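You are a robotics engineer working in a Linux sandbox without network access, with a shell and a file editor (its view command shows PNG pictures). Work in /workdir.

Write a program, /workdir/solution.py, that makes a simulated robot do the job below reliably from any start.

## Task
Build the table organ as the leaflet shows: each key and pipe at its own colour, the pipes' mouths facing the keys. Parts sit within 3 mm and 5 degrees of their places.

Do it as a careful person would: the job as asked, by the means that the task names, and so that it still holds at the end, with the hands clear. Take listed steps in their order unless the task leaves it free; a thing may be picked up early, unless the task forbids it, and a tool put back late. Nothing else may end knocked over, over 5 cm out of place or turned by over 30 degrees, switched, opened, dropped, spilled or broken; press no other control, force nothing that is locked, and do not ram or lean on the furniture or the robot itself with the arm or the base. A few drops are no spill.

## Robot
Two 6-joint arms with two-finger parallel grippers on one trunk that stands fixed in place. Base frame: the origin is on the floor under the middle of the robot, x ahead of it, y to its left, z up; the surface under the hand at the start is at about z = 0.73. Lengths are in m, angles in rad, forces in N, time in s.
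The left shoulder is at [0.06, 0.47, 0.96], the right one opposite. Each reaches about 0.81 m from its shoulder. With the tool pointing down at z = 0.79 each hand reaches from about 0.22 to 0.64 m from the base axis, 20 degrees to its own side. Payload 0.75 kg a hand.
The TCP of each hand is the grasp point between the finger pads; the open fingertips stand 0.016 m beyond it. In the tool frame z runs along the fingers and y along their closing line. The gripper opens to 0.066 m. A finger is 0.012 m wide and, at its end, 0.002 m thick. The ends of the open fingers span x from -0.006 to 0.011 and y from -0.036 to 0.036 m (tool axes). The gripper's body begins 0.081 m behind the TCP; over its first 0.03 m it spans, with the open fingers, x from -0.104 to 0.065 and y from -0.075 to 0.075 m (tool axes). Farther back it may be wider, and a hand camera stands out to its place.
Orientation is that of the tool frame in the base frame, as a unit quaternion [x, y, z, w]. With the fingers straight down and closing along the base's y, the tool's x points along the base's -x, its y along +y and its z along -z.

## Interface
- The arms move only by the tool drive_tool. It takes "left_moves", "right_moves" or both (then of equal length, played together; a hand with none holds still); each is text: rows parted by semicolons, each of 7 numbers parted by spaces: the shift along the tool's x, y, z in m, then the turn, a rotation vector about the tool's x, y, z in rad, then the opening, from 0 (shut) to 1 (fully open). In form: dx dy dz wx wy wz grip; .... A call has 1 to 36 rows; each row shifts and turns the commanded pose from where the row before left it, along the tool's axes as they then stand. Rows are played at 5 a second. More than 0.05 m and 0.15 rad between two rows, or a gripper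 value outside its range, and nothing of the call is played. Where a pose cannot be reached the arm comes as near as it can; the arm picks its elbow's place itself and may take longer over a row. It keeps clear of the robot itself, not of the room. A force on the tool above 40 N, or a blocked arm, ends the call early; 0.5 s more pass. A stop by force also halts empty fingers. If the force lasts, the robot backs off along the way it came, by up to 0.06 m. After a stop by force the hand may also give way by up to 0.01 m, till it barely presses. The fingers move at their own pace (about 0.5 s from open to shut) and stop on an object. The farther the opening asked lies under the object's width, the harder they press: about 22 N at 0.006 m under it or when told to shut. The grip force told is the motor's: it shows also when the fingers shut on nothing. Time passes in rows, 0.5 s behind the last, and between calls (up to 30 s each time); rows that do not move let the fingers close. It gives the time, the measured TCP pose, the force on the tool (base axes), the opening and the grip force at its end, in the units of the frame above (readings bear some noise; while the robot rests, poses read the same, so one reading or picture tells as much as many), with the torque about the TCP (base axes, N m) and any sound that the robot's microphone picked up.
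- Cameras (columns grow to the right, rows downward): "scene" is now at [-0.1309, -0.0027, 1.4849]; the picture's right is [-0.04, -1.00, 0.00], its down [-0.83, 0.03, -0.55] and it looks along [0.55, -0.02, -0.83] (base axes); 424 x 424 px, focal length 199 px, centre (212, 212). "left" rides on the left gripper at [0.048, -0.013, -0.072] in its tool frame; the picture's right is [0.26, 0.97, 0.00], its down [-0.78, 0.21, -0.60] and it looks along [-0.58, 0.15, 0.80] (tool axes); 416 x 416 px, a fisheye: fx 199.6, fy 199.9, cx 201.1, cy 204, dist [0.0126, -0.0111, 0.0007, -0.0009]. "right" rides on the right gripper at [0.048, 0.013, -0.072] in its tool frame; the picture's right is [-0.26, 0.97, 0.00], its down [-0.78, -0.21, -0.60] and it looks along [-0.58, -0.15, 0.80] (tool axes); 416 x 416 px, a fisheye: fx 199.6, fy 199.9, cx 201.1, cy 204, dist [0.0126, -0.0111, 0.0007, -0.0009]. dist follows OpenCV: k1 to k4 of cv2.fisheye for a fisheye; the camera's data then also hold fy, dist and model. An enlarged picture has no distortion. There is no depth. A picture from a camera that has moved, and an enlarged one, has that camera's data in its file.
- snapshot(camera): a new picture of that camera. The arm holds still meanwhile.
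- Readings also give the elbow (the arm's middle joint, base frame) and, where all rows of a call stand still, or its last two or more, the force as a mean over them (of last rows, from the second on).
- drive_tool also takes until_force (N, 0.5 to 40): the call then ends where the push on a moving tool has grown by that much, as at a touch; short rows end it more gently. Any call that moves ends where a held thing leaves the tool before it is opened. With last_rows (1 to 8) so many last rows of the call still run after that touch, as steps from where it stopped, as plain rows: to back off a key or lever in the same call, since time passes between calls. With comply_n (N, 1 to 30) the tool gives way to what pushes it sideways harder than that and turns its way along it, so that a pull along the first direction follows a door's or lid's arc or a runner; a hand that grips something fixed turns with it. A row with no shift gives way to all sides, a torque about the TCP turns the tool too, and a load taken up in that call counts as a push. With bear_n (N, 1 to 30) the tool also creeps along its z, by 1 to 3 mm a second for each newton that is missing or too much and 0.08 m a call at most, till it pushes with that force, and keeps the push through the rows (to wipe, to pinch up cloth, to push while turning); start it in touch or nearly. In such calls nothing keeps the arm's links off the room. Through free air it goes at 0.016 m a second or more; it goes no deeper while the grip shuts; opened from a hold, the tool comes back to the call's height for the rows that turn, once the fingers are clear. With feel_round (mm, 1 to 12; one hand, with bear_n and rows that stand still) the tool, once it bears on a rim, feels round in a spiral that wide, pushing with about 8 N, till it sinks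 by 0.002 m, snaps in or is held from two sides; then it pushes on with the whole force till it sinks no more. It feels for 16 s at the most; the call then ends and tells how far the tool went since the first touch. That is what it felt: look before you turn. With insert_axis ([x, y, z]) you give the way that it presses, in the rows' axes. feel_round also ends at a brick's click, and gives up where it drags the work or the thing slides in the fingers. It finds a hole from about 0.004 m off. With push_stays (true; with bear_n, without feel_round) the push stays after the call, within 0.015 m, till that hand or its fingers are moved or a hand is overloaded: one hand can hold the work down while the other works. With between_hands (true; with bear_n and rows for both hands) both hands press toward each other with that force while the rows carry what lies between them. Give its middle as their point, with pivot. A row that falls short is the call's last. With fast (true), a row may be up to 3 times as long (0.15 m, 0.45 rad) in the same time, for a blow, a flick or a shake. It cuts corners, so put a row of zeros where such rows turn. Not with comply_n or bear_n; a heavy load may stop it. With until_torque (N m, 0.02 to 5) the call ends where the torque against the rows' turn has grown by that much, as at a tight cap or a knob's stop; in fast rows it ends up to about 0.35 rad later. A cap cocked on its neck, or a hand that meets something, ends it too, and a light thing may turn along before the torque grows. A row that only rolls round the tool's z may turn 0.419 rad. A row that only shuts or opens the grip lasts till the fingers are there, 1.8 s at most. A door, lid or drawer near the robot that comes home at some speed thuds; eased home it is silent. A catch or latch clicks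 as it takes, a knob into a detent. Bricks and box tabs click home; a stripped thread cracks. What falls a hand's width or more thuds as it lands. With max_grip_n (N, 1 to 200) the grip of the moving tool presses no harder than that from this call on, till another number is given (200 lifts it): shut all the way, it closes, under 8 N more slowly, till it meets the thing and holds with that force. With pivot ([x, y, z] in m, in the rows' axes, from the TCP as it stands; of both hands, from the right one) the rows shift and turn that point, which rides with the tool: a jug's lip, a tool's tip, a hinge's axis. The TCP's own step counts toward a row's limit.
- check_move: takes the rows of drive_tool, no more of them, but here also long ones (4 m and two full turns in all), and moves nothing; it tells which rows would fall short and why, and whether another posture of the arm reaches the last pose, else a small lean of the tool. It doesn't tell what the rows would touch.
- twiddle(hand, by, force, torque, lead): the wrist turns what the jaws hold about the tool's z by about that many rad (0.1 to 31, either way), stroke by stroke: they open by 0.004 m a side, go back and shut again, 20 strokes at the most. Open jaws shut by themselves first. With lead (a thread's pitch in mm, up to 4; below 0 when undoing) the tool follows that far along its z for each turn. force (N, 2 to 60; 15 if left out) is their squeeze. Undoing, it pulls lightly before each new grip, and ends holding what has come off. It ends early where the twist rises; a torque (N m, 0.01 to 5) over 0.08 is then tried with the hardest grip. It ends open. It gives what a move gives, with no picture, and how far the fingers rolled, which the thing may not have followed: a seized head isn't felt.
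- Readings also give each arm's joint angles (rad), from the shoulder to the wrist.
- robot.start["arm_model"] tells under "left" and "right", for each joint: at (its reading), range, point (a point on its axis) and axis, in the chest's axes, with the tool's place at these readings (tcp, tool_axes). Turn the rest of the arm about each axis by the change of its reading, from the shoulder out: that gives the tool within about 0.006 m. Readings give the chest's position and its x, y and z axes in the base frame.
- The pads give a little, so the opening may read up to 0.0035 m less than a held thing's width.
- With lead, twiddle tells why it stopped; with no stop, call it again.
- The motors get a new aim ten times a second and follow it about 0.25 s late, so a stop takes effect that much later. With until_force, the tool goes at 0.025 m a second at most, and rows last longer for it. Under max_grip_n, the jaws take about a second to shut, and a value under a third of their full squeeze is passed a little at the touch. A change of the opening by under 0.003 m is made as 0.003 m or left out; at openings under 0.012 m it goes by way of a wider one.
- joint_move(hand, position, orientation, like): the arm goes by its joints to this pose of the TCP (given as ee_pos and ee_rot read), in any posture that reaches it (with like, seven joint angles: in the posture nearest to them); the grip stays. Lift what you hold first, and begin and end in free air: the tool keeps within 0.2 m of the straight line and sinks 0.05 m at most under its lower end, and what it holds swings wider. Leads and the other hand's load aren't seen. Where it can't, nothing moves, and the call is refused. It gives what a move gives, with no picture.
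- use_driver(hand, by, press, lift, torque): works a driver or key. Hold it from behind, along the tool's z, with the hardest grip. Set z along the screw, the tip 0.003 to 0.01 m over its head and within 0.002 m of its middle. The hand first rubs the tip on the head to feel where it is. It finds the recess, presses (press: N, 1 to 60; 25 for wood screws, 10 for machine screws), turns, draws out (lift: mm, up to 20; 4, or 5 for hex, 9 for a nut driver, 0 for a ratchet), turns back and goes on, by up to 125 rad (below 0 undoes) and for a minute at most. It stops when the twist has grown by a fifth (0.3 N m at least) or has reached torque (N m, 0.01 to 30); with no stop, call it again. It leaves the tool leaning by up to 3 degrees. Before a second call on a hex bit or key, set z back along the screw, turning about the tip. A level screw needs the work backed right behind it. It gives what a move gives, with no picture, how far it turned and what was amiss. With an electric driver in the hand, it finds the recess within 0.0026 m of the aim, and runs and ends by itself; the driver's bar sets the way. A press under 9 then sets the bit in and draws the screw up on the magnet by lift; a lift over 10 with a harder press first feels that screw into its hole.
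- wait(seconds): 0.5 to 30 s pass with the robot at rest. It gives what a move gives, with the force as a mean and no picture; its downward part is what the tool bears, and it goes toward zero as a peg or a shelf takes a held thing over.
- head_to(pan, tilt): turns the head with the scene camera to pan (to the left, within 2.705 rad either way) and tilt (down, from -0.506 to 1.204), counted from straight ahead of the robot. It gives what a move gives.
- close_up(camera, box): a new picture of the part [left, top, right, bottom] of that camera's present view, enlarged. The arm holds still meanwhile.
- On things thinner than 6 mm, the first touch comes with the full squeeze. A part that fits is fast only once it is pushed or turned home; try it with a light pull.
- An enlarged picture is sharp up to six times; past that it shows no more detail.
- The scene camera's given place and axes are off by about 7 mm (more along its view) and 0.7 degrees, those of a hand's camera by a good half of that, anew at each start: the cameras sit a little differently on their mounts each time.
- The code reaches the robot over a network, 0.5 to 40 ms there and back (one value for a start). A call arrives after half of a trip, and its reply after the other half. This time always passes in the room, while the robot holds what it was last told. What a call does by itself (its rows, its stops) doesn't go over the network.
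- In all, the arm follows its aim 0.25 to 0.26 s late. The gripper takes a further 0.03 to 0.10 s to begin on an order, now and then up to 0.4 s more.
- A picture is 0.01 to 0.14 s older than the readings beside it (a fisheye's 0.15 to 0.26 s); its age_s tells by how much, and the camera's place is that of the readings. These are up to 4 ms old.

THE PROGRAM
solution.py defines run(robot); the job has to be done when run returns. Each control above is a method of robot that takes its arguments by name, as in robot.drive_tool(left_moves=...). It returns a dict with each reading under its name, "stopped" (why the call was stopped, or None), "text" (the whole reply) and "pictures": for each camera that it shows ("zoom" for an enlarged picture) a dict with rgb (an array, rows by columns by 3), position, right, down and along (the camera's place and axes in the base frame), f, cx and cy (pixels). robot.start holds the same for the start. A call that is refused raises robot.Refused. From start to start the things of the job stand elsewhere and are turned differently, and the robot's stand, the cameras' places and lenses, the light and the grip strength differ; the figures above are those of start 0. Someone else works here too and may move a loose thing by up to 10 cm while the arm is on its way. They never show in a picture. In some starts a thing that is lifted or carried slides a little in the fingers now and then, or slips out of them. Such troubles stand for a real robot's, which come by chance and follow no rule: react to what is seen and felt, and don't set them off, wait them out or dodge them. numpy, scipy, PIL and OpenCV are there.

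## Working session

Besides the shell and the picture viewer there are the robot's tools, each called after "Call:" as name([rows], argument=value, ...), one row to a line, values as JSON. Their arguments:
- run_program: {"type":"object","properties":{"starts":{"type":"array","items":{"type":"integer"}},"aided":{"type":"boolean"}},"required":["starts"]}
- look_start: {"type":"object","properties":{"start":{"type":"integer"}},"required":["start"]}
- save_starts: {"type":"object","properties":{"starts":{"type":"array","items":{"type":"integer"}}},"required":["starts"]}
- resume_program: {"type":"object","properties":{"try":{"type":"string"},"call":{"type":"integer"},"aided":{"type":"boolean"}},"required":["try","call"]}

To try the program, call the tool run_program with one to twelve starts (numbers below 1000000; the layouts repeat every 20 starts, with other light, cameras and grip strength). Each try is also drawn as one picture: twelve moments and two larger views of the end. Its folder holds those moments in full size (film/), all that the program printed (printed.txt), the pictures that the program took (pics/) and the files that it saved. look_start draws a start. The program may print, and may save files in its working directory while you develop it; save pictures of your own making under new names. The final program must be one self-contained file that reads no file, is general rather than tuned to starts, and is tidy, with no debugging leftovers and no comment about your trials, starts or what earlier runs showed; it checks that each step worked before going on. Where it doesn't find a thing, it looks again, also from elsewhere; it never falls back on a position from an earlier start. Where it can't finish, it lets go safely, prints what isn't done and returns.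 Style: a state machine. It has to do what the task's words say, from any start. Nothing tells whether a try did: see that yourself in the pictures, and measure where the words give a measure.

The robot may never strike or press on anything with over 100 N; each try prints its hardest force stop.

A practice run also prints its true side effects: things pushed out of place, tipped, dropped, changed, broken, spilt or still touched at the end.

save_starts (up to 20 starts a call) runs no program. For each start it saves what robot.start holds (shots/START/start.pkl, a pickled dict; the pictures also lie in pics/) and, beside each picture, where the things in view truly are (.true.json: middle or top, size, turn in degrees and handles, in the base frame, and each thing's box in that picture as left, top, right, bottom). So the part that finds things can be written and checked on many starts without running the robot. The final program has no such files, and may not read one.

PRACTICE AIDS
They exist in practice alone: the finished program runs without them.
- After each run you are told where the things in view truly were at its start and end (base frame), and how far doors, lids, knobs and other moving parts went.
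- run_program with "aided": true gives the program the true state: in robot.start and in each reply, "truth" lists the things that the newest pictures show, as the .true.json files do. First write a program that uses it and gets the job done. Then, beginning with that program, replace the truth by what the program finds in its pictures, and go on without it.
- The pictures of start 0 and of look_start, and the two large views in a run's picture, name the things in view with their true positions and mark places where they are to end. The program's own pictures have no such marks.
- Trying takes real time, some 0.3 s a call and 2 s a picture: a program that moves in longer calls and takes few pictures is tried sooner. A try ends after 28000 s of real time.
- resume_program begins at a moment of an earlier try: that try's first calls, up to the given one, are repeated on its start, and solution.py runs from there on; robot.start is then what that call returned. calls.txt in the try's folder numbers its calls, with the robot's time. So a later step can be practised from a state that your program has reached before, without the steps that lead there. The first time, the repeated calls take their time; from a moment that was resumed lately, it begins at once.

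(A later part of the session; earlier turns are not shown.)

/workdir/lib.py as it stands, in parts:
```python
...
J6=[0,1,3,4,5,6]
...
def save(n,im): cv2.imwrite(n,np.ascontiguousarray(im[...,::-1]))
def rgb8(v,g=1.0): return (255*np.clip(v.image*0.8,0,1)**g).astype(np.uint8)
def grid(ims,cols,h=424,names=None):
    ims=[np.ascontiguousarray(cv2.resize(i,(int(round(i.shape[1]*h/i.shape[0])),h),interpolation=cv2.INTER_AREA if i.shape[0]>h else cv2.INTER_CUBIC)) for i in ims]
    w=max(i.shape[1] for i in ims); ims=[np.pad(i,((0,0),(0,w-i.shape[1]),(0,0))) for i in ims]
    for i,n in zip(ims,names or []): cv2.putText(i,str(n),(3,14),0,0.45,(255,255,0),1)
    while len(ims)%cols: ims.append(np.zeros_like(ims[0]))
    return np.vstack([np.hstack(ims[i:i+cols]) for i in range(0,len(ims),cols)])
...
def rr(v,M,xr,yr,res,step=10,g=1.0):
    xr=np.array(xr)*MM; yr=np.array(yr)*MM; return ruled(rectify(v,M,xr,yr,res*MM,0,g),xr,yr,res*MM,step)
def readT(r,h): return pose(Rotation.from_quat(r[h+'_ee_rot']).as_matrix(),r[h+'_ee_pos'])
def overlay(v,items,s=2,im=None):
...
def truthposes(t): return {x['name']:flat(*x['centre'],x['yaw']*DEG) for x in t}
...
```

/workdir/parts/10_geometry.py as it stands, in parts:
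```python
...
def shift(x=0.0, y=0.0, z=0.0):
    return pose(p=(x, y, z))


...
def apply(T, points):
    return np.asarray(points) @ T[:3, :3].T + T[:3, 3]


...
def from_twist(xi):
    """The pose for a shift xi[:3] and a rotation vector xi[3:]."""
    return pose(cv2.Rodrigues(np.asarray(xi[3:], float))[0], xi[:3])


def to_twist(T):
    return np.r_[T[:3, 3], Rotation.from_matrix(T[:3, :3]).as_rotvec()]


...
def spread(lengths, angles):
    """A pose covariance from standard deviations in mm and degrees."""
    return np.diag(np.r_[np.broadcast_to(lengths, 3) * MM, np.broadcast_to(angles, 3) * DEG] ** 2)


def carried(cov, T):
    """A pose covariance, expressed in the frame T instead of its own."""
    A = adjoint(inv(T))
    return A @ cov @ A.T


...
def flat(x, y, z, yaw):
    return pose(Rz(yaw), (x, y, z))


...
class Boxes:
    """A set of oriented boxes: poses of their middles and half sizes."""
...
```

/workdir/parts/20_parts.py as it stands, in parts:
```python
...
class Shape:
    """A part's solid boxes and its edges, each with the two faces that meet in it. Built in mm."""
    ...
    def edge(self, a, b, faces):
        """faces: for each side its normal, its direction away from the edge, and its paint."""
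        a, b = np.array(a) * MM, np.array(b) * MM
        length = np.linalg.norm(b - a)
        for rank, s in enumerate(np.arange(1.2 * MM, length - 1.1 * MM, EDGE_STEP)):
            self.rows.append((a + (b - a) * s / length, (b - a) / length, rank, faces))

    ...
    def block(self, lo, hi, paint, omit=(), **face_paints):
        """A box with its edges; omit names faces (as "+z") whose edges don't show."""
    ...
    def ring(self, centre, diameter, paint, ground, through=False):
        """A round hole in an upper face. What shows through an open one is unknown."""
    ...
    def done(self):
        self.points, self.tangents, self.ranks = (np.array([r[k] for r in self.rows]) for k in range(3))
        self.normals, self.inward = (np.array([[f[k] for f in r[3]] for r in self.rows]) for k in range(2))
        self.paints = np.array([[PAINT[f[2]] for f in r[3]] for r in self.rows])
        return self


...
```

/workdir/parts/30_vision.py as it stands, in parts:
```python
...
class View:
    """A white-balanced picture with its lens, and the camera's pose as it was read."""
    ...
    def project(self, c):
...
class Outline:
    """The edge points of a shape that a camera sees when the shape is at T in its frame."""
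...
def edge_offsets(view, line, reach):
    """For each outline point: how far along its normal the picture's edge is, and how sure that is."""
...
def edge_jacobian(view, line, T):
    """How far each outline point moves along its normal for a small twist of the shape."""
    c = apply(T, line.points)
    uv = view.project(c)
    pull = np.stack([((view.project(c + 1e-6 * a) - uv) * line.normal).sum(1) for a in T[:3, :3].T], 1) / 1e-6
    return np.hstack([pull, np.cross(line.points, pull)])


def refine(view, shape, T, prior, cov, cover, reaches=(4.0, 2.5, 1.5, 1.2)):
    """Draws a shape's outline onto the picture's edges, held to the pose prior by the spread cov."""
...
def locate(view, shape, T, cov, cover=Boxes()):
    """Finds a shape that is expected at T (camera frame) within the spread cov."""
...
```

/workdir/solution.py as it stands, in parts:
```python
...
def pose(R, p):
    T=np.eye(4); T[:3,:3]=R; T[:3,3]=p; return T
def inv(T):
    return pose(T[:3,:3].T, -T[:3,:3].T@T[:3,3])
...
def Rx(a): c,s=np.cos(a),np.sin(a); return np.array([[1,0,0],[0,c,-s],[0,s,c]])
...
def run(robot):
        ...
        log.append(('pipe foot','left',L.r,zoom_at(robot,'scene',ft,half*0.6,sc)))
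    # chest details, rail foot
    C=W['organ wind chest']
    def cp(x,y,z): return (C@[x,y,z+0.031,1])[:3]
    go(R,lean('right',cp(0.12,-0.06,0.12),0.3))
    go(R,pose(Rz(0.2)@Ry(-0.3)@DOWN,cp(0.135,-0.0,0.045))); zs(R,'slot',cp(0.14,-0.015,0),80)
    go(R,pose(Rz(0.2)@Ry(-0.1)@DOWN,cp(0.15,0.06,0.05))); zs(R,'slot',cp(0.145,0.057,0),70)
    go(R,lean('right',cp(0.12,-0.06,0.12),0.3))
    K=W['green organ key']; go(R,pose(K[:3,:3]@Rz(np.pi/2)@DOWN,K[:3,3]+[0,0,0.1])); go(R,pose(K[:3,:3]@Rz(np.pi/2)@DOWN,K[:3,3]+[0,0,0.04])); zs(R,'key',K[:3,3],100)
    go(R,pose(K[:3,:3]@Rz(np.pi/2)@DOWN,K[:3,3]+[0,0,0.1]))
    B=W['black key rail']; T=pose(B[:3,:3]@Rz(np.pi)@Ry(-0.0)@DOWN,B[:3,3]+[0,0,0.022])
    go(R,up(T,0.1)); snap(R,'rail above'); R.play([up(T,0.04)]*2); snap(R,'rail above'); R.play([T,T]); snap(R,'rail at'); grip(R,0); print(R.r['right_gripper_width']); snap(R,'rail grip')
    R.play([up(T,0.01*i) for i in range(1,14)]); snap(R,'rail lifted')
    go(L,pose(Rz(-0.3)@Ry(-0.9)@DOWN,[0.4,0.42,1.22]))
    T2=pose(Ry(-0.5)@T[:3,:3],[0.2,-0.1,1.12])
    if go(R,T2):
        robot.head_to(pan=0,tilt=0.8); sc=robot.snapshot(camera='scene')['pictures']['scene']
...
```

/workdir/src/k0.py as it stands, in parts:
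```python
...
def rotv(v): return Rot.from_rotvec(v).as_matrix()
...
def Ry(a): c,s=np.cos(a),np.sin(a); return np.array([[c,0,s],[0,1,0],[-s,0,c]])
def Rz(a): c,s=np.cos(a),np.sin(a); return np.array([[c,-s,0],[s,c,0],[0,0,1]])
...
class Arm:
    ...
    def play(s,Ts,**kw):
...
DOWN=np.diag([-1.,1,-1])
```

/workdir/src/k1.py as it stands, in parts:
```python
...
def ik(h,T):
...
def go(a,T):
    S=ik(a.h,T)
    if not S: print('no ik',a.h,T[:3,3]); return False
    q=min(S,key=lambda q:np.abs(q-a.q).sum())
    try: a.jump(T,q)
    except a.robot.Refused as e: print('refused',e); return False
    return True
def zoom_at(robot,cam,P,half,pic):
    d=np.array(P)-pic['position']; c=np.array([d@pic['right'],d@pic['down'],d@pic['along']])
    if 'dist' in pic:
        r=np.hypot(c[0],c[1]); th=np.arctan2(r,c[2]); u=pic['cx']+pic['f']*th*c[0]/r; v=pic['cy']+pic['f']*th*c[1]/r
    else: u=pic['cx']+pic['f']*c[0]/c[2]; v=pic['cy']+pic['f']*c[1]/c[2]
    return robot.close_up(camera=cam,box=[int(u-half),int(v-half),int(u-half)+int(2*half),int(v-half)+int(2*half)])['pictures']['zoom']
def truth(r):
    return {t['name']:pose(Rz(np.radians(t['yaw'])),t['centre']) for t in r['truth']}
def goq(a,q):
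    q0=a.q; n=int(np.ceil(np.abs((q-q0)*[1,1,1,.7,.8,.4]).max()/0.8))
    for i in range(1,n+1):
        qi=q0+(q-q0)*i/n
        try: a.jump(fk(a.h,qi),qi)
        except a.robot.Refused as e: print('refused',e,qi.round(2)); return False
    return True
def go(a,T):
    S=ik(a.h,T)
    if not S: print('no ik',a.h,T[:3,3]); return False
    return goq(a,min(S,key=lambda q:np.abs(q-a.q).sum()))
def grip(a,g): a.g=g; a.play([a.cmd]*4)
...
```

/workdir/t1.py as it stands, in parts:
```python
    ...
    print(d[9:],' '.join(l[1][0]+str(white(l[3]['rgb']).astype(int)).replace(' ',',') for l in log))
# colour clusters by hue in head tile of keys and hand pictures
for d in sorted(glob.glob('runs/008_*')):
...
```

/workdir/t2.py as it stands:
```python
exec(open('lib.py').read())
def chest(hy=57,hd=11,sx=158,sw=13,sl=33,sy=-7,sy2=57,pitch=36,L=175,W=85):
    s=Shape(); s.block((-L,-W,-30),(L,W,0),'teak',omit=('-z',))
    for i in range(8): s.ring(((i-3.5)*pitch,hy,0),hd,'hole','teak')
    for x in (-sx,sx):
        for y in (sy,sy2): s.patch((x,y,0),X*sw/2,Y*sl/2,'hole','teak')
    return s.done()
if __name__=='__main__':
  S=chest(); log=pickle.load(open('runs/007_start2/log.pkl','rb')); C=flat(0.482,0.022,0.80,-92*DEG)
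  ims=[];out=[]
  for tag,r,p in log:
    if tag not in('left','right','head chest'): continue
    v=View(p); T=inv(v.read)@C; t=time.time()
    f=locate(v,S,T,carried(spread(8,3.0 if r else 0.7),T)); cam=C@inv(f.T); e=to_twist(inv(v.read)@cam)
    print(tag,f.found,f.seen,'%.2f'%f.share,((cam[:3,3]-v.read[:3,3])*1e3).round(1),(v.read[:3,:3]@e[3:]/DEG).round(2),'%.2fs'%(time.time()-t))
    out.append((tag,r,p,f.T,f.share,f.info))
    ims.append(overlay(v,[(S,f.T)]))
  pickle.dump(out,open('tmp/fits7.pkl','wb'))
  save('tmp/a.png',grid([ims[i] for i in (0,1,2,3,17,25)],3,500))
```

View /workdir/tmp/a.png

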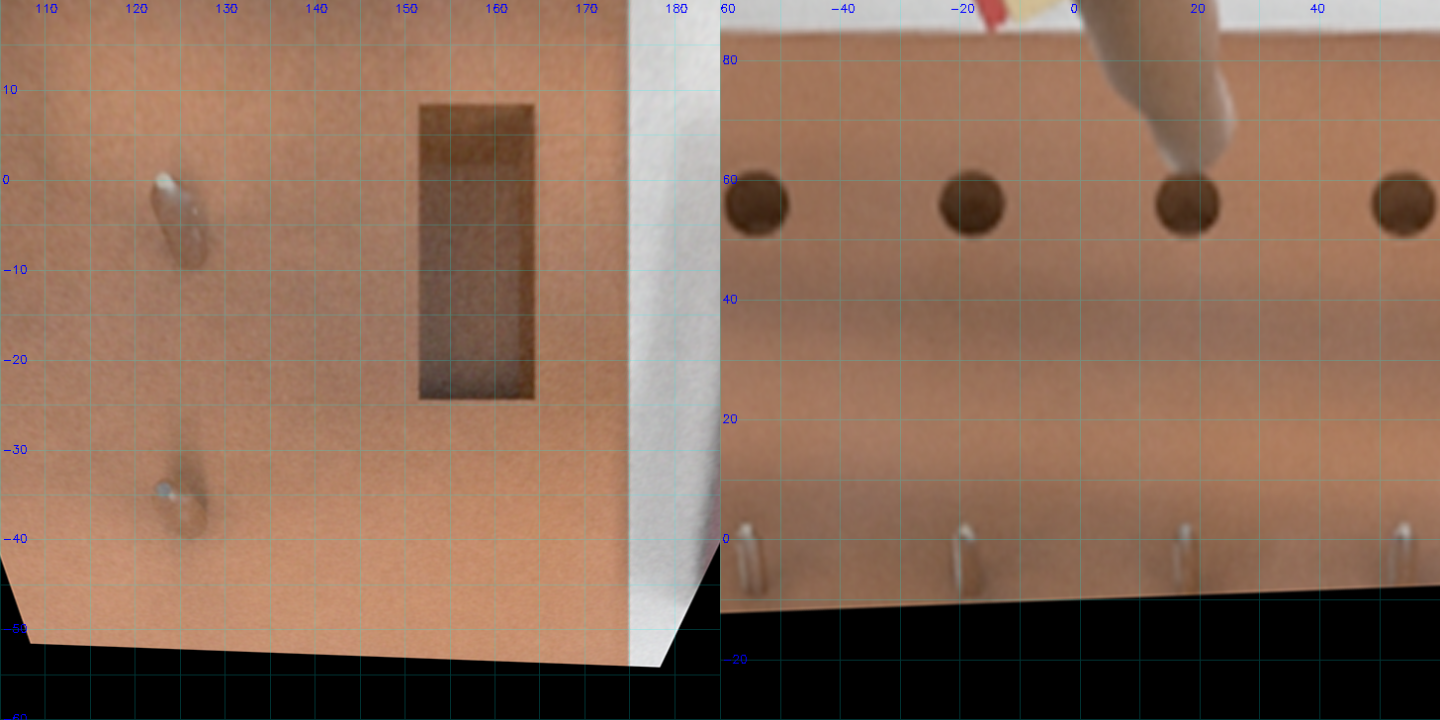

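```bash
cd /workdir && cat > t3.py <<'E'
exec(open('t2.py').read().split("if __name__")[0])
log,t0,t1=pickle.load(open('runs/009_start2/log.pkl','rb')); W=truthposes(t0)
T=pickle.load(open('tmp/x.pkl','rb')); e=inv(T)[:3,3]*1e3; print('eye',e)
print('pin h',e[2]*(1-(-8-e[1])/(0.3-e[1])),'slot d',e[2]*((8.5-e[1])/(1.7-e[1])-1))
def key(w=10,y0=-44,y1=44,h=16,s=-4,h1=5,h2=35,hd=5,hb=15):
    k=Shape()
    k.block((-w,y0,0),(w,y1,hb),'green',omit=('+z',))
    k.block((-w,y0,hb),(w,s,h),'ivory',omit=('-z',))
    for x in(-1,1): k.edge((x*w,s,hb),(x*w,y1,hb),((Z,-x*X,'green'),(x*X,-Z,'green')))
    k.edge((-w,y1,hb),(w,y1,hb),((Z,-Y,'green'),(Y,-Z,'green')))
    for y in(h1,h2): k.ring((0,y,hb),hd,'hole','green')
    return k.done()
K=shift(z=-0.008)@W['green organ key']
v=View(log[21][3]); T=inv(v.read)@K; f=locate(v,key(),T,carried(spread(8,3),T)); print(f.found,f.seen)
z=View(log[22][3],v.white); f=refine(z,key(),f.T,f.T,spread(3,3),Boxes()); 
ims=[rr(z,f.T@shift(z=0.015),(-20,20),(-50,50),0.14,5,0.8)]
# front face of the chest from head zoom
C=flat(0.482,0.022,0.80,-92*DEG); v=View(log[29][3],np.array([190,185,180.])); T=inv(v.read)@C; S=chest(56,11,158,13,33,-8,56)
f=locate(v,S,T,carried(spread(8,.7),T))
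ims.append(rr(v,f.T@pose(Rx(np.pi/2),(0,-0.085,0)),(-190,0),(-90,10),0.2,10,0.7))
print(v.T[:3,3],(C@inv(f.T))[:3,3])
save('tmp/a.png',np.hstack([cv2.resize(i,None,fx=560/i.shape[0],fy=560/i.shape[0]) for i in ims]))
E
python t3.py; ls runs/004_start0/pics runs/003_start0/pics | head -60; grep -l leaflet runs/*/solution.py
```

```text
eye [146.02771076 -63.19200832  95.60160956]
pin h 12.49753126992541 slot d 10.018043236067557
110 136
[-0.1206 -0.      1.5021] [-0.11326926 -0.0006745   1.50009383]
runs/003_start0/pics:
000_left.json
000_left.png
000_right.json
000_right.png
000_scene.json
000_scene.png
005_scene.json
005_scene.png
006_zoom.json
006_zoom.png
007_zoom.json
007_zoom.png
008_zoom.json
008_zoom.png
009_zoom.json
009_zoom.png
010_zoom.json
010_zoom.png

runs/004_start0/pics:
000_left.json
000_left.png
000_right.json
000_right.png
000_scene.json
000_scene.png
005_zoom.json
005_zoom.png
006_zoom.json
006_zoom.png
047_right.json
047_right.png
048_zoom.json
048_zoom.png
049_zoom.json
049_zoom.png
```

View /workdir/tmp/a.png

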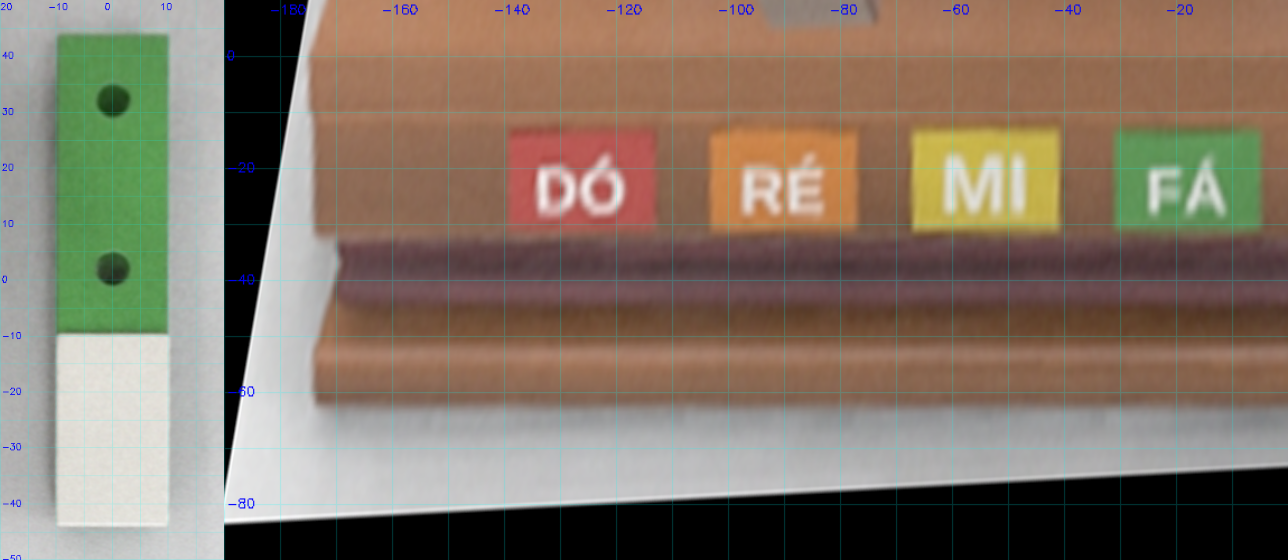

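```bash
cd /workdir && cat > t4.py <<'E'
exec(open('t2.py').read().split("if __name__")[0])
from scipy.optimize import least_squares
F=pickle.load(open('tmp/fits7.pkl','rb')); S=chest(56,10.4,158,12.6,32.6,-8,56,36,174.9,84.9)
SIDE={'left':-1.0,'right':1.0}
def chain(h,q):
    s=SIDE[h]; R1=Rz(s*q[0]); R2=R1@Ry(q[1]); R3=R2@Ry(q[2]); R4=R3@Rz(s*q[3]); R5=R4@Ry(q[4]); R6=R5@Rz(s*q[5])
    p0=np.array([0.06,-0.47*s,0.96]); pe=p0+R2@[0.06,0,0.3]; pw=pe+R3[:,2]*0.3; pt=pw+R6[:,2]*0.2
    ax=np.array([s*Z,R1[:,1],R1[:,1],s*R3[:,2],R4[:,1],s*R6[:,2]]); P=np.array([p0,p0,pe,pw,pw,pw])
    return pose(R6,pt),ax,P
def grav(h,q):
    T,ax,P=chain(h,q); coms=[((P[0]+P[2])/2,1.0,1),((P[2]+P[3])/2,0.8,2),(apply(T,[-0.02,0,-0.12]),0.9,5)]
    return np.array([sum(ax[j]@np.cross(c-P[j],[0,0,-9.81*m]) for c,m,last in coms if j<=last) for j in range(6)])
D={'left':[],'right':[]}
for tag,r,p,T,sh,info in F:
    if tag not in D: continue
    v=View(p); f=refine(v,S,T,T,spread(10,5),Boxes()); q=np.array(r[tag+'_joint angles'])[J6]+0.00077
    D[tag].append((q,readT(r,tag),v.read,f.T))
pickle.dump(D,open('tmp/D.pkl','wb'))
def run(use,verbose=False):
    names=[]
    def unpack(x):
        o={};i=3
        for h in D:
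            for n,k in (('mount',6),('off',6),('sag',6),('sign',6),('base',6),('gain',6)):
                o[h,n]=x[i:i+k] if n in use else np.zeros(6); i+=k
        return o
    pri=np.r_[[.0003,.0003,.005],np.tile(np.r_[[.003]*3,[.005]*3,[.04]*6,[.03]*6,[.02]*6,[.003]*3,[.01]*3,[.02]*6],2)]
    def res(x,raw=False):
        o=unpack(x); C=flat(0.482+x[0],0.022+x[1],0.794,-92*DEG+x[2]); E=[]
        for h in D:
            for q,Tr,cam,T in D[h]:
                g=grav(h,q); dq=o[h,'off']+o[h,'sag']*g+o[h,'sign']*np.tanh(g/0.1)+o[h,'gain']*q
                tool=from_twist(o[h,'base'])@chain(h,q+dq)[0]@inv(chain(h,q)[0])@Tr
                M=inv(Tr)@cam@from_twist(o[h,'mount']); meas=C@inv(T)@inv(M); e=to_twist(inv(tool)@meas)
                E.append(np.r_[tool[:3,:3]@e[:3]/MM,tool[:3,:3]@e[3:]/DEG])
        E=np.array(E)
        return E if raw else np.r_[(E/[.5,.5,.5,.15,.15,.15]).ravel(),x/pri]
    x=least_squares(res,np.zeros(len(pri)),x_scale=pri,max_nfev=6).x; E=res(x,True); n=len(D['left'])
    print(use,'L',E[:n].std(0).round(2),'R',E[n:].std(0).round(2))
    if verbose:
        o=unpack(x)
        for k,v in o.items():
            if k[1] in use: print(k,(v*1e3).round(1))
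run(['mount','off'],True); run(['mount','off','sag'],True); run(['mount','off','sign'],True); run(['mount','off','sag','sign'],True); run(['mount','off','sag','sign','base','gain'],True)
for h in D: print(h,np.array([d[0] for d in D[h]]).min(0).round(2),np.array([d[0] for d in D[h]]).max(0).round(2))
E
python t4.py
```

```text
['mount', 'off'] L [0.91 0.94 0.91 0.3  0.23 0.37] R [1.59 1.3  1.   0.39 0.38 0.39]
('left', 'mount') [-2.9 -0.5  8.3 -3.5 -5.  -2.3]
('left', 'off') [  9.5  14.9 -14.4 -54.3  28.9 -34. ]
('right', 'mount') [ 0.1  1.7 10.7 -7.3  1.5  1. ]
('right', 'off') [-12.4  11.2 -11.7  20.5  26.2   2.6]
['mount', 'off', 'sag'] L [0.87 0.93 0.72 0.28 0.23 0.36] R [1.59 1.26 0.9  0.39 0.37 0.4 ]
('left', 'mount') [-3.  -0.5  8.4 -4.5 -4.4 -1.7]
('left', 'off') [  8.6  29.  -24.9 -52.7  27.6 -37.3]
('left', 'sag') [ -0.   -1.5   2.    0.3  13.3 -42.5]
('right', 'mount') [ 0.1  1.5 11.1 -7.8  1.9  1.3]
('right', 'off') [-13.   12.3  -6.5  19.3  26.6   3.4]
('right', 'sag') [ -0.   -0.2  -1.5  10.5   4.7 -22. ]
['mount', 'off', 'sign'] L [0.87 0.93 0.92 0.28 0.24 0.36] R [1.59 1.26 0.99 0.38 0.38 0.4 ]
('left', 'mount') [-2.9 -0.5  8.4 -4.  -4.9 -2.1]
('left', 'off') [  9.1  12.3 -12.5 -52.9  27.8 -36.1]
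('left', 'sign') [ 0.   3.1 -3.1 -0.5  2.7 -8.1]
('right', 'mount') [ 0.1  1.6 10.9 -7.7  1.7  1.1]
('right', 'off') [-12.5   8.5  -9.3  20.1  26.5   3.1]
('right', 'sign') [ 0.   2.1 -2.3  1.8  0.8 -4.8]
['mount', 'off', 'sag', 'sign'] L [0.87 0.92 0.72 0.28 0.23 0.36] R [1.6  1.25 0.89 0.38 0.37 0.4 ]
('left', 'mount') [-3.  -0.5  8.4 -4.5 -4.5 -1.7]
('left', 'off') [  8.6  23.4 -20.8 -52.2  27.5 -37.5]
('left', 'sag') [-0.  -1.5  2.3  3.8 12.5  0.7]
('left', 'sign') [ 0.   5.9 -5.2 -1.5  0.1 -7.5]
('right', 'mount') [ 0.1  1.5 11.1 -7.8  2.   1.4]
('right', 'off') [-12.9  10.1  -6.3  19.2  26.6   3.5]
('right', 'sag') [ 0.  -0.3 -1.1 17.2  3.2  1.1]
('right', 'sign') [ 0.   2.5 -1.6 -1.9  0.4 -5.1]
['mount', 'off', 'sag', 'sign', 'base', 'gain'] L [0.81 0.77 0.62 0.23 0.24 0.35] R [1.42 1.09 0.74 0.35 0.37 0.39]
('left', 'mount') [-2.8 -0.3  8.  -3.7 -4.7 -2.2]
('left', 'off') [ 16.8  15.  -28.3 -52.8  29.1 -33.5]
('left', 'sag') [ 0.  -0.9  5.2  3.4  4.5 -0.4]
('left', 'sign') [-0.   3.7 -7.1 -1.2  0.2 -8.5]
('left', 'base') [-0.   3.2 -2.3  5.5  1.6  1.1]
('left', 'gain') [-8.1 -1.7  1.5 -2.9 -1.5 -1. ]
('right', 'mount') [ 0.1  2.7  8.9 -6.6  1.9  1.4]
('right', 'off') [-15.   26.2  57.6  18.1  28.7   3.7]
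('right', 'sag') [ -0.   -2.2 -11.1   6.6  -0.5   0.8]
('right', 'sign') [-0.   6.5 14.4 -1.1  3.3 -5.8]
('right', 'base') [ 2.5  2.7 -0.9  5.5 -4.8 14.1]
('right', 'gain') [ -8.1  -6.9 -23.4  -3.4  -9.    0.1]
left [ 0.68  0.35  0.7  -2.32 -0.57 -3.03] [1.07 0.97 1.91 0.45 1.68 1.55]
right [ 0.66  0.34  0.78 -3.02 -0.91 -2.72] [1.2  0.89 1.85 0.47 1.55 1.73]
```

```bash
cd /workdir && cat > t3.py <<'E'
exec(open('lib.py').read())
log,t0,t1=pickle.load(open('runs/009_start2/log.pkl','rb'))
ims=[]
for i in (0,1,2,3):
    v=View(log[i][3]); im=cv2.resize(rgb8(v,0.5),None,fx=2,fy=2,interpolation=cv2.INTER_CUBIC)[200:760,60:780].copy()
    T=readT(log[i][2],'right'); w=log[i][2]['right_gripper_width']; M=inv(v.read)@T
    for s in(-1,1):
        for x in(-.006,.011):
            for z in (0.016,0,-0.02):
                u=v.project(apply(M,[x,s*w/2,z]))*2+.5-[60,200]; cv2.circle(im,tuple(u.round().astype(int)),2,(255,0,0) if x>0 else (0,255,255),-1)
    ims.append(im); print(w,(inv(M)[:3,3]*1e3).round(1))
save('tmp/a.png',grid(ims,2,560))
E
python t3.py
```

```text
0.066 [ 48.9  12.9 -72.6]
0.044 [ 48.8  12.5 -72.2]
0.022 [ 48.8  12.5 -72.2]
0.0 [ 48.8  12.5 -72.2]
```

View /workdir/tmp/a.png

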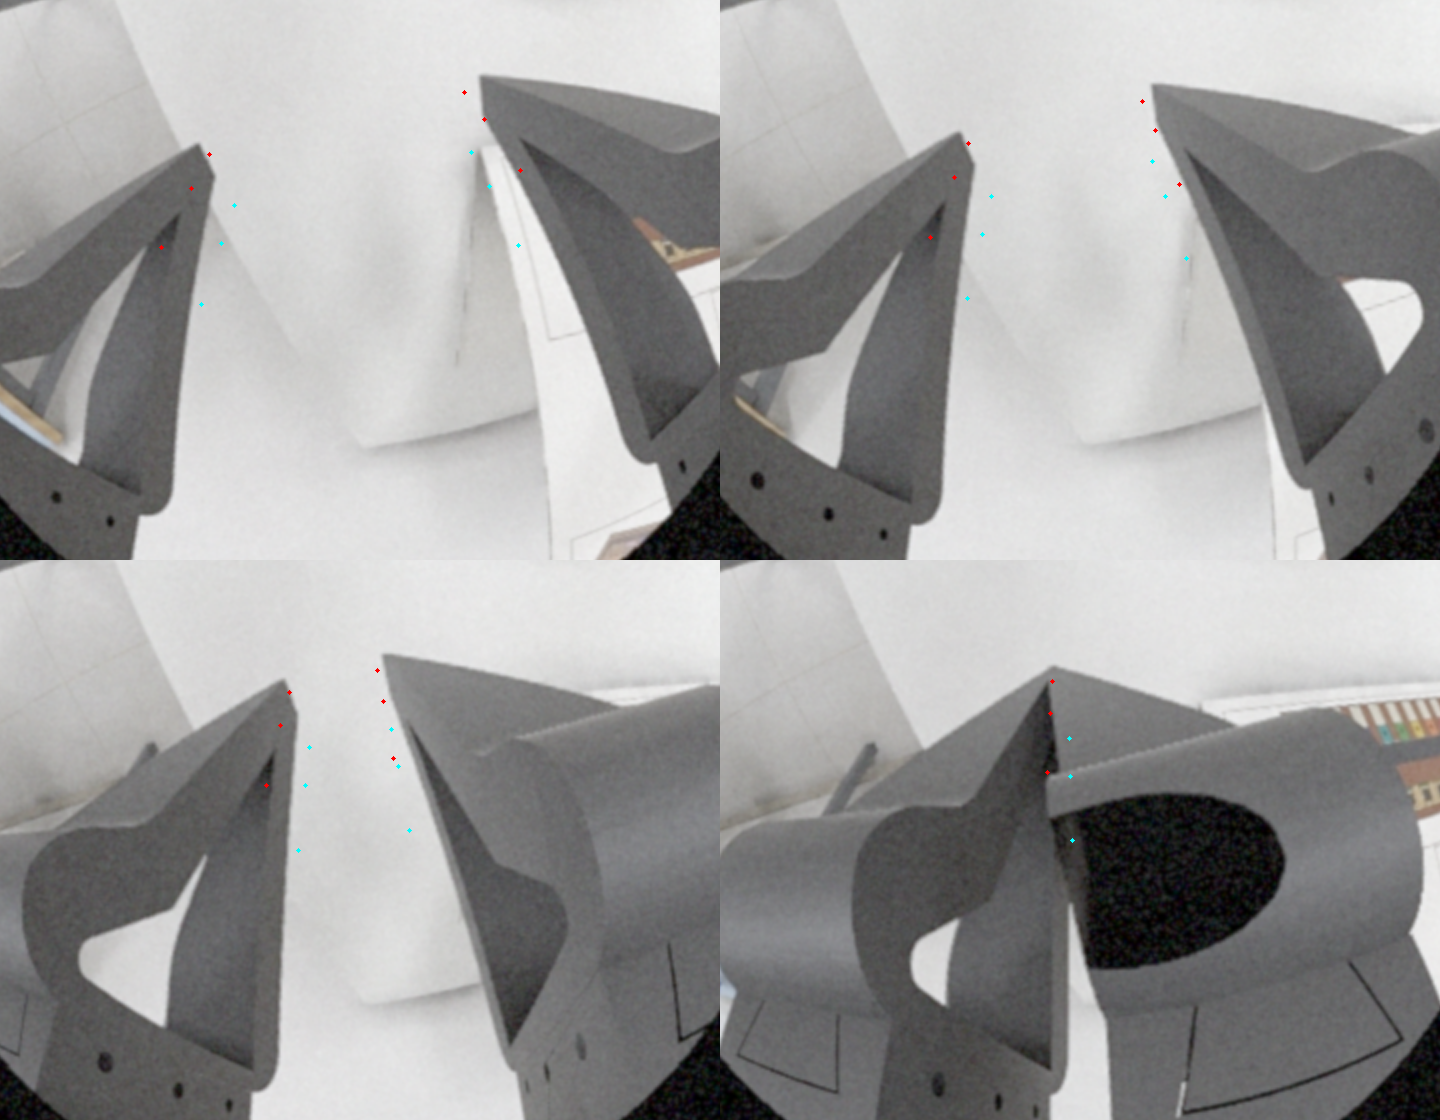

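```bash
cd /workdir && cat > t5.py <<'E'
exec(open('lib.py').read())
def fingers(w,xa=8.5,xb=-3.5,zt=16,ya=0,xc=-32,yc=6,xd=16,yd=13,yo=2,xo=8.5):
    s=Shape(); n=np.array([.6,0,-.8])
    for g in(-1,1):
        def P(x,y,z): return (x,g*(w/2+y),z)
        s.edge(P(xa,ya,zt),P(xb,ya,zt),((n,g*Y,'black'),(-n,g*Y,'black')))
        s.edge(P(xb,ya,zt),P(xc,yc,-48),((n,g*Y,'black'),(-n,g*Y,'black')))
        s.edge(P(xo,yo,zt),P(xd,yd,-14),((n,-g*Y-Z,'black'),(-n,-g*Y,'black')))
    return s.done()
log,t0,t1=pickle.load(open('runs/009_start2/log.pkl','rb'))
G=[]
for h,ids in(('right',(0,1,2)),('left',(4,5,6))):
    G.append([(View(log[i][3]),log[i][2][h+'_gripper_width']*1e3) for i in ids]+[h])
for s in range(20):
    st=pickle.load(open(f'shots/{s}/start.pkl','rb'))
    for h in('left','right'): G.append([(View(st['pictures'][h]),66.),h])
NOM={}
for h,i in(('right',2),('left',6)):
    NOM[h]=inv(readT(log[i][2],h))@View(log[i][3]).read; print(h,(NOM[h][:3,3]*1e3).round(2),NOM[h][:3,:3].round(4).tolist())
st=pickle.load(open(f'shots/7/start.pkl','rb'))
for h in NOM: print((to_twist(inv(NOM[h])@inv(readT(st,h))@View(st['pictures'][h]).read)*1e3).round(2))
P=dict(xa=8.5,xb=-3.5,zt=16,ya=0,xc=-30,yc=5,xd=16,yd=13,yo=2,xo=8.5); free=list(P)
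Ts=[inv(NOM[g[-1]]) for g in G]
for it,reach in enumerate((14,12,8,6,4,3,2,1.5,1.5,1.5)):
    H=np.eye(len(free))/5**2; gg=np.zeros(len(free)); res=[]; cache={}
    for k,g in enumerate(G):
        T0=inv(NOM[g[-1]]); cov=carried(spread([2,2,4],0.3),T0); Js=[];Ps=[];W=[];O=[]
        for v,w in g[:-1]:
            if w not in cache:
                S=fingers(w,**P); dS=[]
                for f in free:
                    for e in(1e-4,-1e-4):
                        S2=fingers(w,**{**P,f:P[f]+e})
                        if len(S2.points)==len(S.points): break
                    dS.append((S2.points-S.points)/e)
                cache[w]=S,dS
            S,dS=cache[w]; line=Outline(v,S,Ts[k],Boxes()); off,q,_=edge_offsets(v,line,reach); J=edge_jacobian(v,line,Ts[k])
            wt=np.clip(2*q-.2,0,1); off=np.where(wt>0,off,0); wt=wt/(1+(off/(reach*.6))**2)**2/.36
            Js.append(J);O.append(off);W.append(wt);Ps.append(np.stack([(J[:,:3]*d[line.index]).sum(1) for d in dS],1))
        J,Pm,w,off=map(np.concatenate,(Js,Ps,W,O)); stf=np.linalg.inv(cov); A=np.linalg.inv(J.T@(J*w[:,None])+stf); B=J.T@(Pm*w[:,None])
        b=J.T@(w*off)-stf@to_twist(inv(T0)@Ts[k]); H+=Pm.T@(Pm*w[:,None])-B.T@A@B; gg+=Pm.T@(w*off)-B.T@A@b; res+=list(off[w>.5]); g.insert(-1,(A,b,B))
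    d=np.linalg.solve(H,gg)
    for f,x in zip(free,d): P[f]+=x
    for k,g in enumerate(G): A,b,B=g.pop(-2); Ts[k]=Ts[k]@from_twist(A@(b-B@d))
    if it in(0,5,9): print({k:round(float(x),2) for k,x in P.items()},np.std(res).round(2),len(res))
E=np.array([to_twist(inv(NOM[g[-1]])@inv(T)) for g,T in zip(G,Ts)])*1e3
print(E[:2].round(1)); print(E[6:8].round(1)); print('L',E[2::2].mean(0).round(1),E[2::2].std(0).round(1)); print('R',E[3::2].mean(0).round(1),E[3::2].std(0).round(1))
save('tmp/a.png',grid([overlay(G[k][j][0],[(fingers(G[k][j][1],**P),Ts[k])])[150:760,60:780] for k,j in((0,0),(1,2),(10,0),(21,0))],2,500))
E
python t5.py
```

```text
right [ 48.76  12.54 -72.16] [[-0.2561, -0.7756, -0.5769], [0.9666, -0.2044, -0.1543], [0.0017, -0.5972, 0.8021]]
left [ 48.09 -13.23 -72.62] [[0.2563, -0.7757, -0.5767], [0.9666, 0.2057, 0.1529], [0.0001, -0.5967, 0.8025]]
[ 0.54  0.4  -0.16  2.08  0.82  1.02]
[-0.16 -0.06 -0.13  1.07  0.   -0.78]
{'xa': 8.65, 'xb': -1.7, 'zt': 17.69, 'ya': 0.87, 'xc': -27.31, 'yc': 7.29, 'xd': 15.15, 'yd': 12.93, 'yo': 5.05, 'xo': 7.38} 4.54 4974
{'xa': 8.93, 'xb': -0.97, 'zt': 16.3, 'ya': 0.01, 'xc': -24.28, 'yc': 6.52, 'xd': 14.96, 'yd': 15.19, 'yo': 2.94, 'xo': 8.54} 0.22 6676
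{'xa': 8.75, 'xb': -0.95, 'zt': 16.2, 'ya': 0.02, 'xc': -24.13, 'yc': 6.47, 'xd': 14.94, 'yd': 15.19, 'yo': 2.85, 'xo': 8.6} 0.15 6635
[[-0.2  2.2  9.7 -8.   7.2 -1.7]
 [-2.2 -1.5  8.7 -1.2 -2.5  0. ]]
[[-2.4 -1.6  8.7 -2.2 -0.5 -1.4]
 [-0.1  2.2  9.7 -7.4  6.4 -1.8]]
L [ 0.2 -0.5  0.1  1.1  3.2  1.1] [2.5 2.  3.6 3.1 3.9 4.9]
R [ 0.7  0.3 -1.4 -0.7  0.8  3.5] [2.2 1.8 5.2 4.  4.  3.2]
```

View /workdir/tmp/a.png

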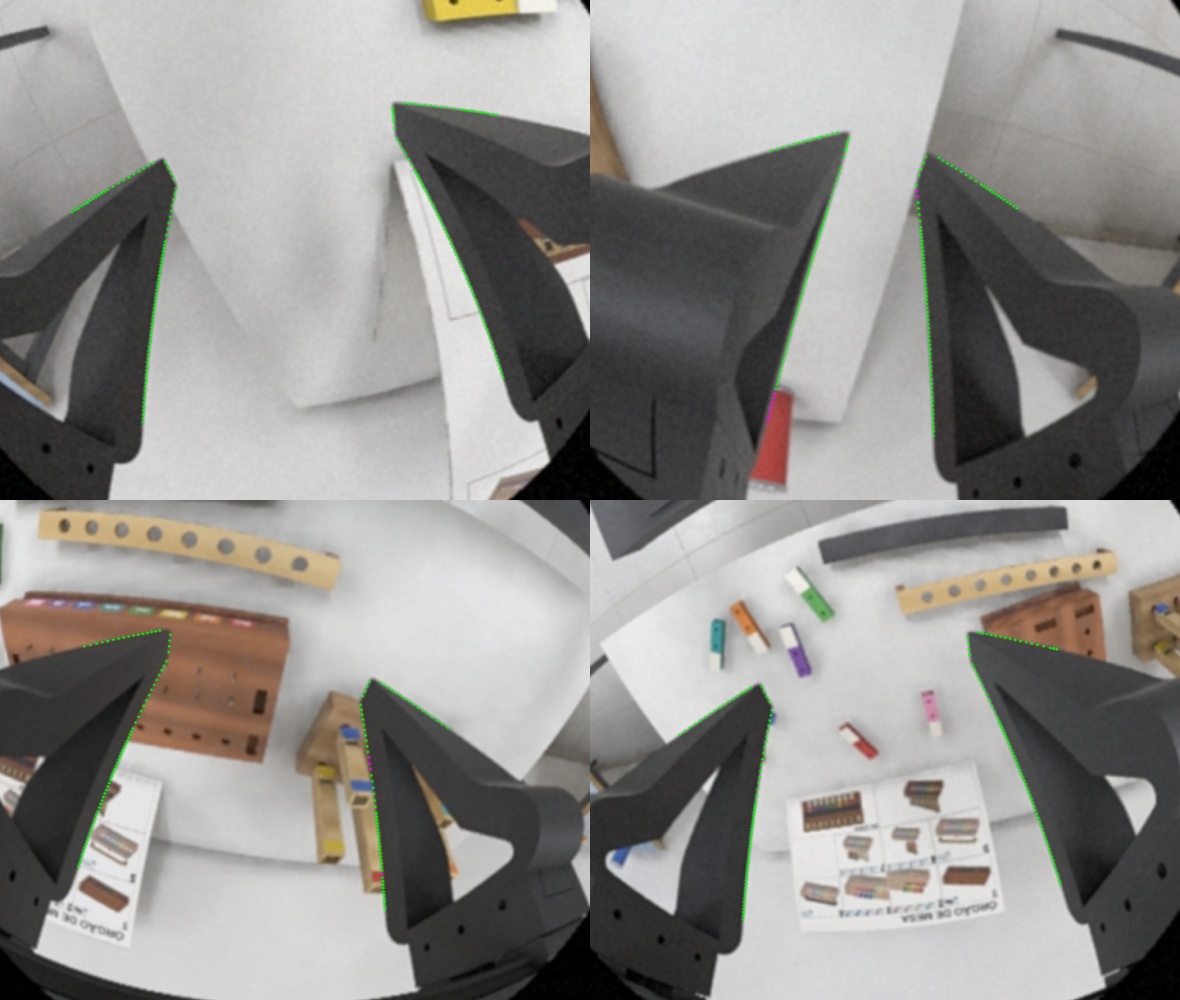

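```bash
cd /workdir && python - <<'E'
s=open('t4.py').read()
s=s.replace("('gain',6))","('gain',6),('dir',6),('h1',12),('h2',12))").replace("np.zeros(6); i+=k","np.zeros(k); i+=k").replace("[.02]*6],2)","[.02]*6,[.01]*6,[.01]*24],2)")
s=s.replace("for q,Tr,cam,T in D[h]:","for n,(q,Tr,cam,T) in enumerate(D[h]):").replace("+o[h,'gain']*q","+o[h,'gain']*q+o[h,'dir']*np.tanh((q-D[h][max(n-1,0)][0])/0.01)+o[h,'h1'][:6]*np.sin(q)+o[h,'h1'][6:]*np.cos(q)+o[h,'h2'][:6]*np.sin(2*q)+o[h,'h2'][6:]*np.cos(2*q)")
s=s[:s.index("run(['mount','off'],True)")]+"run(['mount','off','dir'],True); run(['mount','off','dir','sag'],True); run(['mount','off','h1','h2']); run(['mount','off','dir','sag','sign','h1','h2'])\n"
open('t4b.py','w').write(s)
E
python t4b.py
python - <<'E'
exec(open('/workdir/lib.py').read())
for h in('left','right'):
    Ms=[]
    for s in range(20):
        st=pickle.load(open(f'/workdir/shots/{s}/start.pkl','rb')); Ms.append(inv(readT(st,h))@View(st['pictures'][h]).read)
    Ms=np.array(Ms); print(h,Ms[:,:3,3].mean(0)*1e3,Ms[:,:3,3].std(0)*1e3,Rotation.from_matrix(Ms[:,:3,:3]).mean().as_rotvec())
D=pickle.load(open('/workdir/tmp/D.pkl','rb'))
for h in D:
    Ms=np.array([inv(d[1])@d[2] for d in D[h]]); print(h,Ms[:,:3,3].mean(0)*1e3,Ms[:,:3,3].std(0)*1e3,Rotation.from_matrix(Ms[:,:3,:3]).mean().as_rotvec())
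E
```

```text
['mount', 'off', 'dir'] L [0.83 0.91 0.84 0.17 0.24 0.24] R [1.11 1.21 0.93 0.29 0.33 0.3 ]
('left', 'mount') [-2.8 -0.   7.9 -4.2 -4.3 -1.8]
('left', 'off') [  9.8  16.8 -16.2 -53.8  28.7 -34.3]
('left', 'dir') [-1.3 -1.7 -1.7 -4.4 -2.2 -4.1]
('right', 'mount') [ 0.4  2.3  9.9 -8.6  2.8  2.2]
('right', 'off') [-12.7  12.8 -12.   19.5  25.3   2.1]
('right', 'dir') [-1.7 -1.5 -2.8 -7.7 -3.1 -4.2]
['mount', 'off', 'dir', 'sag'] L [0.78 0.87 0.71 0.16 0.22 0.25] R [1.09 1.21 0.86 0.29 0.33 0.3 ]
('left', 'mount') [-2.9 -0.1  8.  -5.2 -3.9 -1.4]
('left', 'off') [  8.8  31.8 -29.5 -51.5  27.3 -37.4]
('left', 'sag') [ -0.   -1.7   2.9  -4.   14.  -11.4]
('left', 'dir') [-1.3 -1.1 -2.  -4.7 -2.2 -3.9]
('right', 'mount') [ 0.4  2.3  9.8 -8.5  2.7  2.1]
('right', 'off') [-13.5  19.8 -11.3  19.6  25.2   2.4]
('right', 'sag') [  0.   -0.7  -0.6  -1.7   2.5 -12.4]
('right', 'dir') [-1.7 -1.2 -3.  -7.8 -3.1 -4.3]
['mount', 'off', 'h1', 'h2'] L [0.82 0.7  0.64 0.22 0.26 0.33] R [1.42 1.05 0.87 0.34 0.33 0.38]
['mount', 'off', 'dir', 'sag', 'sign', 'h1', 'h2'] L [0.6  0.82 0.57 0.17 0.19 0.24] R [1.09 1.03 0.67 0.24 0.31 0.27]
left [ 48.19262208 -12.85544217 -72.70229315] [0.44563505 0.39460449 0.14680443] [-0.54352646 -0.41814242  1.26394411]
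right [ 48.3085623   12.68743242 -72.46210022] [0.37811076 0.34542945 0.15201742] [-0.44736664 -0.58230684  1.75965051]
left [ 48.14937687 -12.89765558 -72.46417427] [0.43555479 0.32403622 0.21616514] [-0.54385306 -0.41872531  1.26455777]
right [ 48.47468446  12.85911348 -72.56559747] [0.25904796 0.27797581 0.20257304] [-0.44789095 -0.58232598  1.7595555 ]
```

```bash
cd /workdir && cat src/k0.py src/k1.py - > solution.py <<'E'
def run(robot):
    log=[]
    L=Arm(robot,'left'); R=Arm(robot,'right'); W=truth(robot.start)
    def park(a): go(a,pose(DOWN,[0.25,-0.62*SIDE[a.h],1.12]))
    def snap(a,tag):
        p=robot.snapshot(camera=a.h)['pictures'][a.h]; log.append((tag,a.h,a.r,p)); return p
    def up(T,d): N=T.copy(); N[2,3]+=d; return N
    for a in (L,R):
        T=a.T; T[2,3]=1.07; go(a,T); park(a)
    robot.head_to(pan=0,tilt=0.6); sc=robot.snapshot(camera='scene')['pictures']['scene']
    def show(a,G,point,normal,tag,dist=0.45,half=0.22):
        best=None
        for dy in (-0.1,0,0.1):
          for dz in (-0.1,0):
            v=np.array(sc['along'])*dist+[0,dy,dz]; P=sc['position']+v; v/=np.linalg.norm(v)
            R0=Rot.align_vectors([-v],[normal])[0].as_matrix()
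            for ang in np.arange(0,6.28,0.2):
                Rp=rotv(v*ang)@R0; Tp=pose(Rp,P-Rp@point); T=Tp@G
                for q in ik(a.h,T):
                    if T[2,3]<1.1 or Tp[2,3]<1.08 or T[0,3]<0.15: continue
                    c=np.abs(q-a.q).sum()-2*(T[2,3]-1.1)
                    if best is None or c<best[0]: best=(c,q,P)
        if best and goq(a,best[1]):
            log.append((tag,a.h,a.r,zoom_at(robot,'scene',(a.T@inv(G)@np.r_[point,1])[:3],sc['f']*half,sc)))
        else: print('no show',tag)
    for name,zg in (('black key rail',0.022),('pipe rack board',0.026)):
        B=W[name]; T=pose(B[:3,:3]@Rz(np.pi)@DOWN,B[:3,3]+[0,0,zg]); G=inv(B)@T
        go(R,up(T,0.1)); snap(R,name+' above'); R.play([up(T,0.04)]*2); snap(R,name+' above'); R.play([T,T]); snap(R,name+' at'); grip(R,0); print(R.r['right_gripper_width']); snap(R,name+' grip')
        R.play([up(T,0.01*i) for i in range(1,14)]); snap(R,name+' lifted'); go(R,up(T,0.35)); q0=R.q
        e=np.array([-0.15,0,0])
        show(R,G,e,np.array([0,-1.,0]),name+' side'); show(R,G,e,np.array([-0.8,-0.4,-0.3])/0.943,name+' under'); 
        goq(R,q0); go(R,up(T,0.1)); R.play([up(T,0.04)]*2+[up(T,0.008)]*2); grip(R,1); R.play([up(T,0.1)])
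    park(R)
    Pp=W['red lipped organ pipe']; T=pose(Pp[:3,:3]@Rz(np.pi/2)@Ry(-0.3)@DOWN,[Pp[0,3],Pp[1,3],0.942]); G=inv(Pp)@T
    go(L,up(T,0.09)); grip(L,0.7); snap(L,'pipe above'); L.play([up(T,0.04)]*2); snap(L,'pipe above');  L.play([T,T]); snap(L,'pipe at'); grip(L,0); snap(L,'pipe grip'); print(L.r['left_gripper_width'])
    L.play([up(T,0.01*i) for i in range(1,12)]); snap(L,'pipe lifted'); go(L,pose(T[:3,:3],[0.35,0.3,1.2]))
    e=np.array([0,0,-0.08])
    for n in ([0,-1.,0],[1.,0,0]):
        show(L,G,e,np.array(n),'pipe foot'); show(L,G,np.zeros(3),np.array(n),'pipe whole',half=0.33)
    pickle.dump((log,robot.start['truth'],L.r['truth']),open('log.pkl','wb'))
E
```

```text
(no output)
```

Call:
run_program(starts=[3], aided=true)

```text
start 3: the program ran to its end; ended at 73 s after 73 calls; force stops 0; side effects: organ pipe is still touched; picture: runs/010_start3/film.png
truly, at the start (base frame, m): organ wind chest middle [0.487, 0.013, 0.769], turned -91.0 degrees; black key rail middle [0.278, -0.01, 0.748], turned -89.0 degrees; pipe rack board middle [0.358, 0.013, 0.75], turned -90.0 degrees; red organ key middle [0.454, -0.296, 0.738], turned -92.0 degrees; orange organ key middle [0.347, -0.377, 0.738], turned -63.0 degrees; yellow organ key middle [0.491, -0.453, 0.738], turned 158.0 degrees; green organ key middle [0.325, -0.222, 0.738], turned 110.0 degrees; teal organ key middle [0.286, -0.492, 0.738], turned 144.0 degrees; blue organ key middle [0.562, -0.329, 0.738], turned -117.0 degrees; purple organ key middle [0.301, -0.294, 0.738], turned -73.0 degrees; pink organ key middle [0.562, -0.229, 0.738], turned 3.0 degrees; red lipped organ pipe middle [0.471, 0.332, 0.841], turned -74.0 degrees; orange lipped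 organ pipe middle [0.455, 0.448, 0.833], turned -96.0 degrees; yellow lipped organ pipe middle [0.479, 0.275, 0.825], turned -77.0 degrees; green lipped organ pipe middle [0.463, 0.389, 0.821], turned -62.0 degrees; teal lipped organ pipe middle [0.391, 0.38, 0.815], turned -88.0 degrees
truly, at the end (base frame, m): organ wind chest middle [0.489, 0.013, 0.769], turned -91.0 degrees; black key rail middle [0.281, -0.011, 0.748], turned -100.0 degrees; pipe rack board middle [0.358, 0.009, 0.75], turned -95.0 degrees; red organ key middle [0.454, -0.296, 0.738], turned -92.0 degrees; orange organ key middle [0.347, -0.377, 0.738], turned -63.0 degrees; yellow organ key middle [0.491, -0.453, 0.738], turned 158.0 degrees; green organ key middle [0.325, -0.222, 0.738], turned 110.0 degrees; teal organ key middle [0.286, -0.492, 0.738], turned 144.0 degrees; blue organ key middle [0.562, -0.329, 0.738], turned -117.0 degrees; purple organ key middle [0.301, -0.294, 0.738], turned -73.0 degrees; pink organ key middle [0.562, -0.229, 0.738], turned 3.0 degrees; red lipped organ pipe middle [0.268, 0.102, 1.257], turned -168.0 degrees; orange lipped organ pipe middle [0.453, 0.45, 0.833], turned -96.0 degrees; yellow lipped organ pipe middle [0.478, 0.277, 0.825], turned -77.0 degrees; green lipped organ pipe middle [0.461, 0.392, 0.821], turned -62.0 degrees; teal lipped organ pipe middle [0.39, 0.382, 0.815], turned -88.0 degrees
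0.0314
no ik right [ 0.278 -0.01   1.12 ]
0.0314
no ik right [0.358 0.013 1.126]
0.0254
```

```bash
cd /workdir && cat > t3.py <<'E'
exec(open('lib.py').read())
log,t0,t1=pickle.load(open('runs/010_start3/log.pkl','rb'))
ids=[i for i,l in enumerate(log) if 'dist' not in l[3]]
print([(i,l[0]) for i,l in enumerate(log)])
save('tmp/a.png',grid([(255*(log[i][3]['rgb']/255)**0.75).astype(np.uint8) for i in ids],4,370,names=[str(i) for i in ids]))
E
python t3.py
```

```text
[(0, 'black key rail above'), (1, 'black key rail above'), (2, 'black key rail at'), (3, 'black key rail grip'), (4, 'black key rail lifted'), (5, 'black key rail side'), (6, 'black key rail under'), (7, 'pipe rack board above'), (8, 'pipe rack board above'), (9, 'pipe rack board at'), (10, 'pipe rack board grip'), (11, 'pipe rack board lifted'), (12, 'pipe rack board side'), (13, 'pipe rack board under'), (14, 'pipe above'), (15, 'pipe above'), (16, 'pipe at'), (17, 'pipe grip'), (18, 'pipe lifted'), (19, 'pipe foot'), (20, 'pipe whole'), (21, 'pipe foot'), (22, 'pipe whole')]
```

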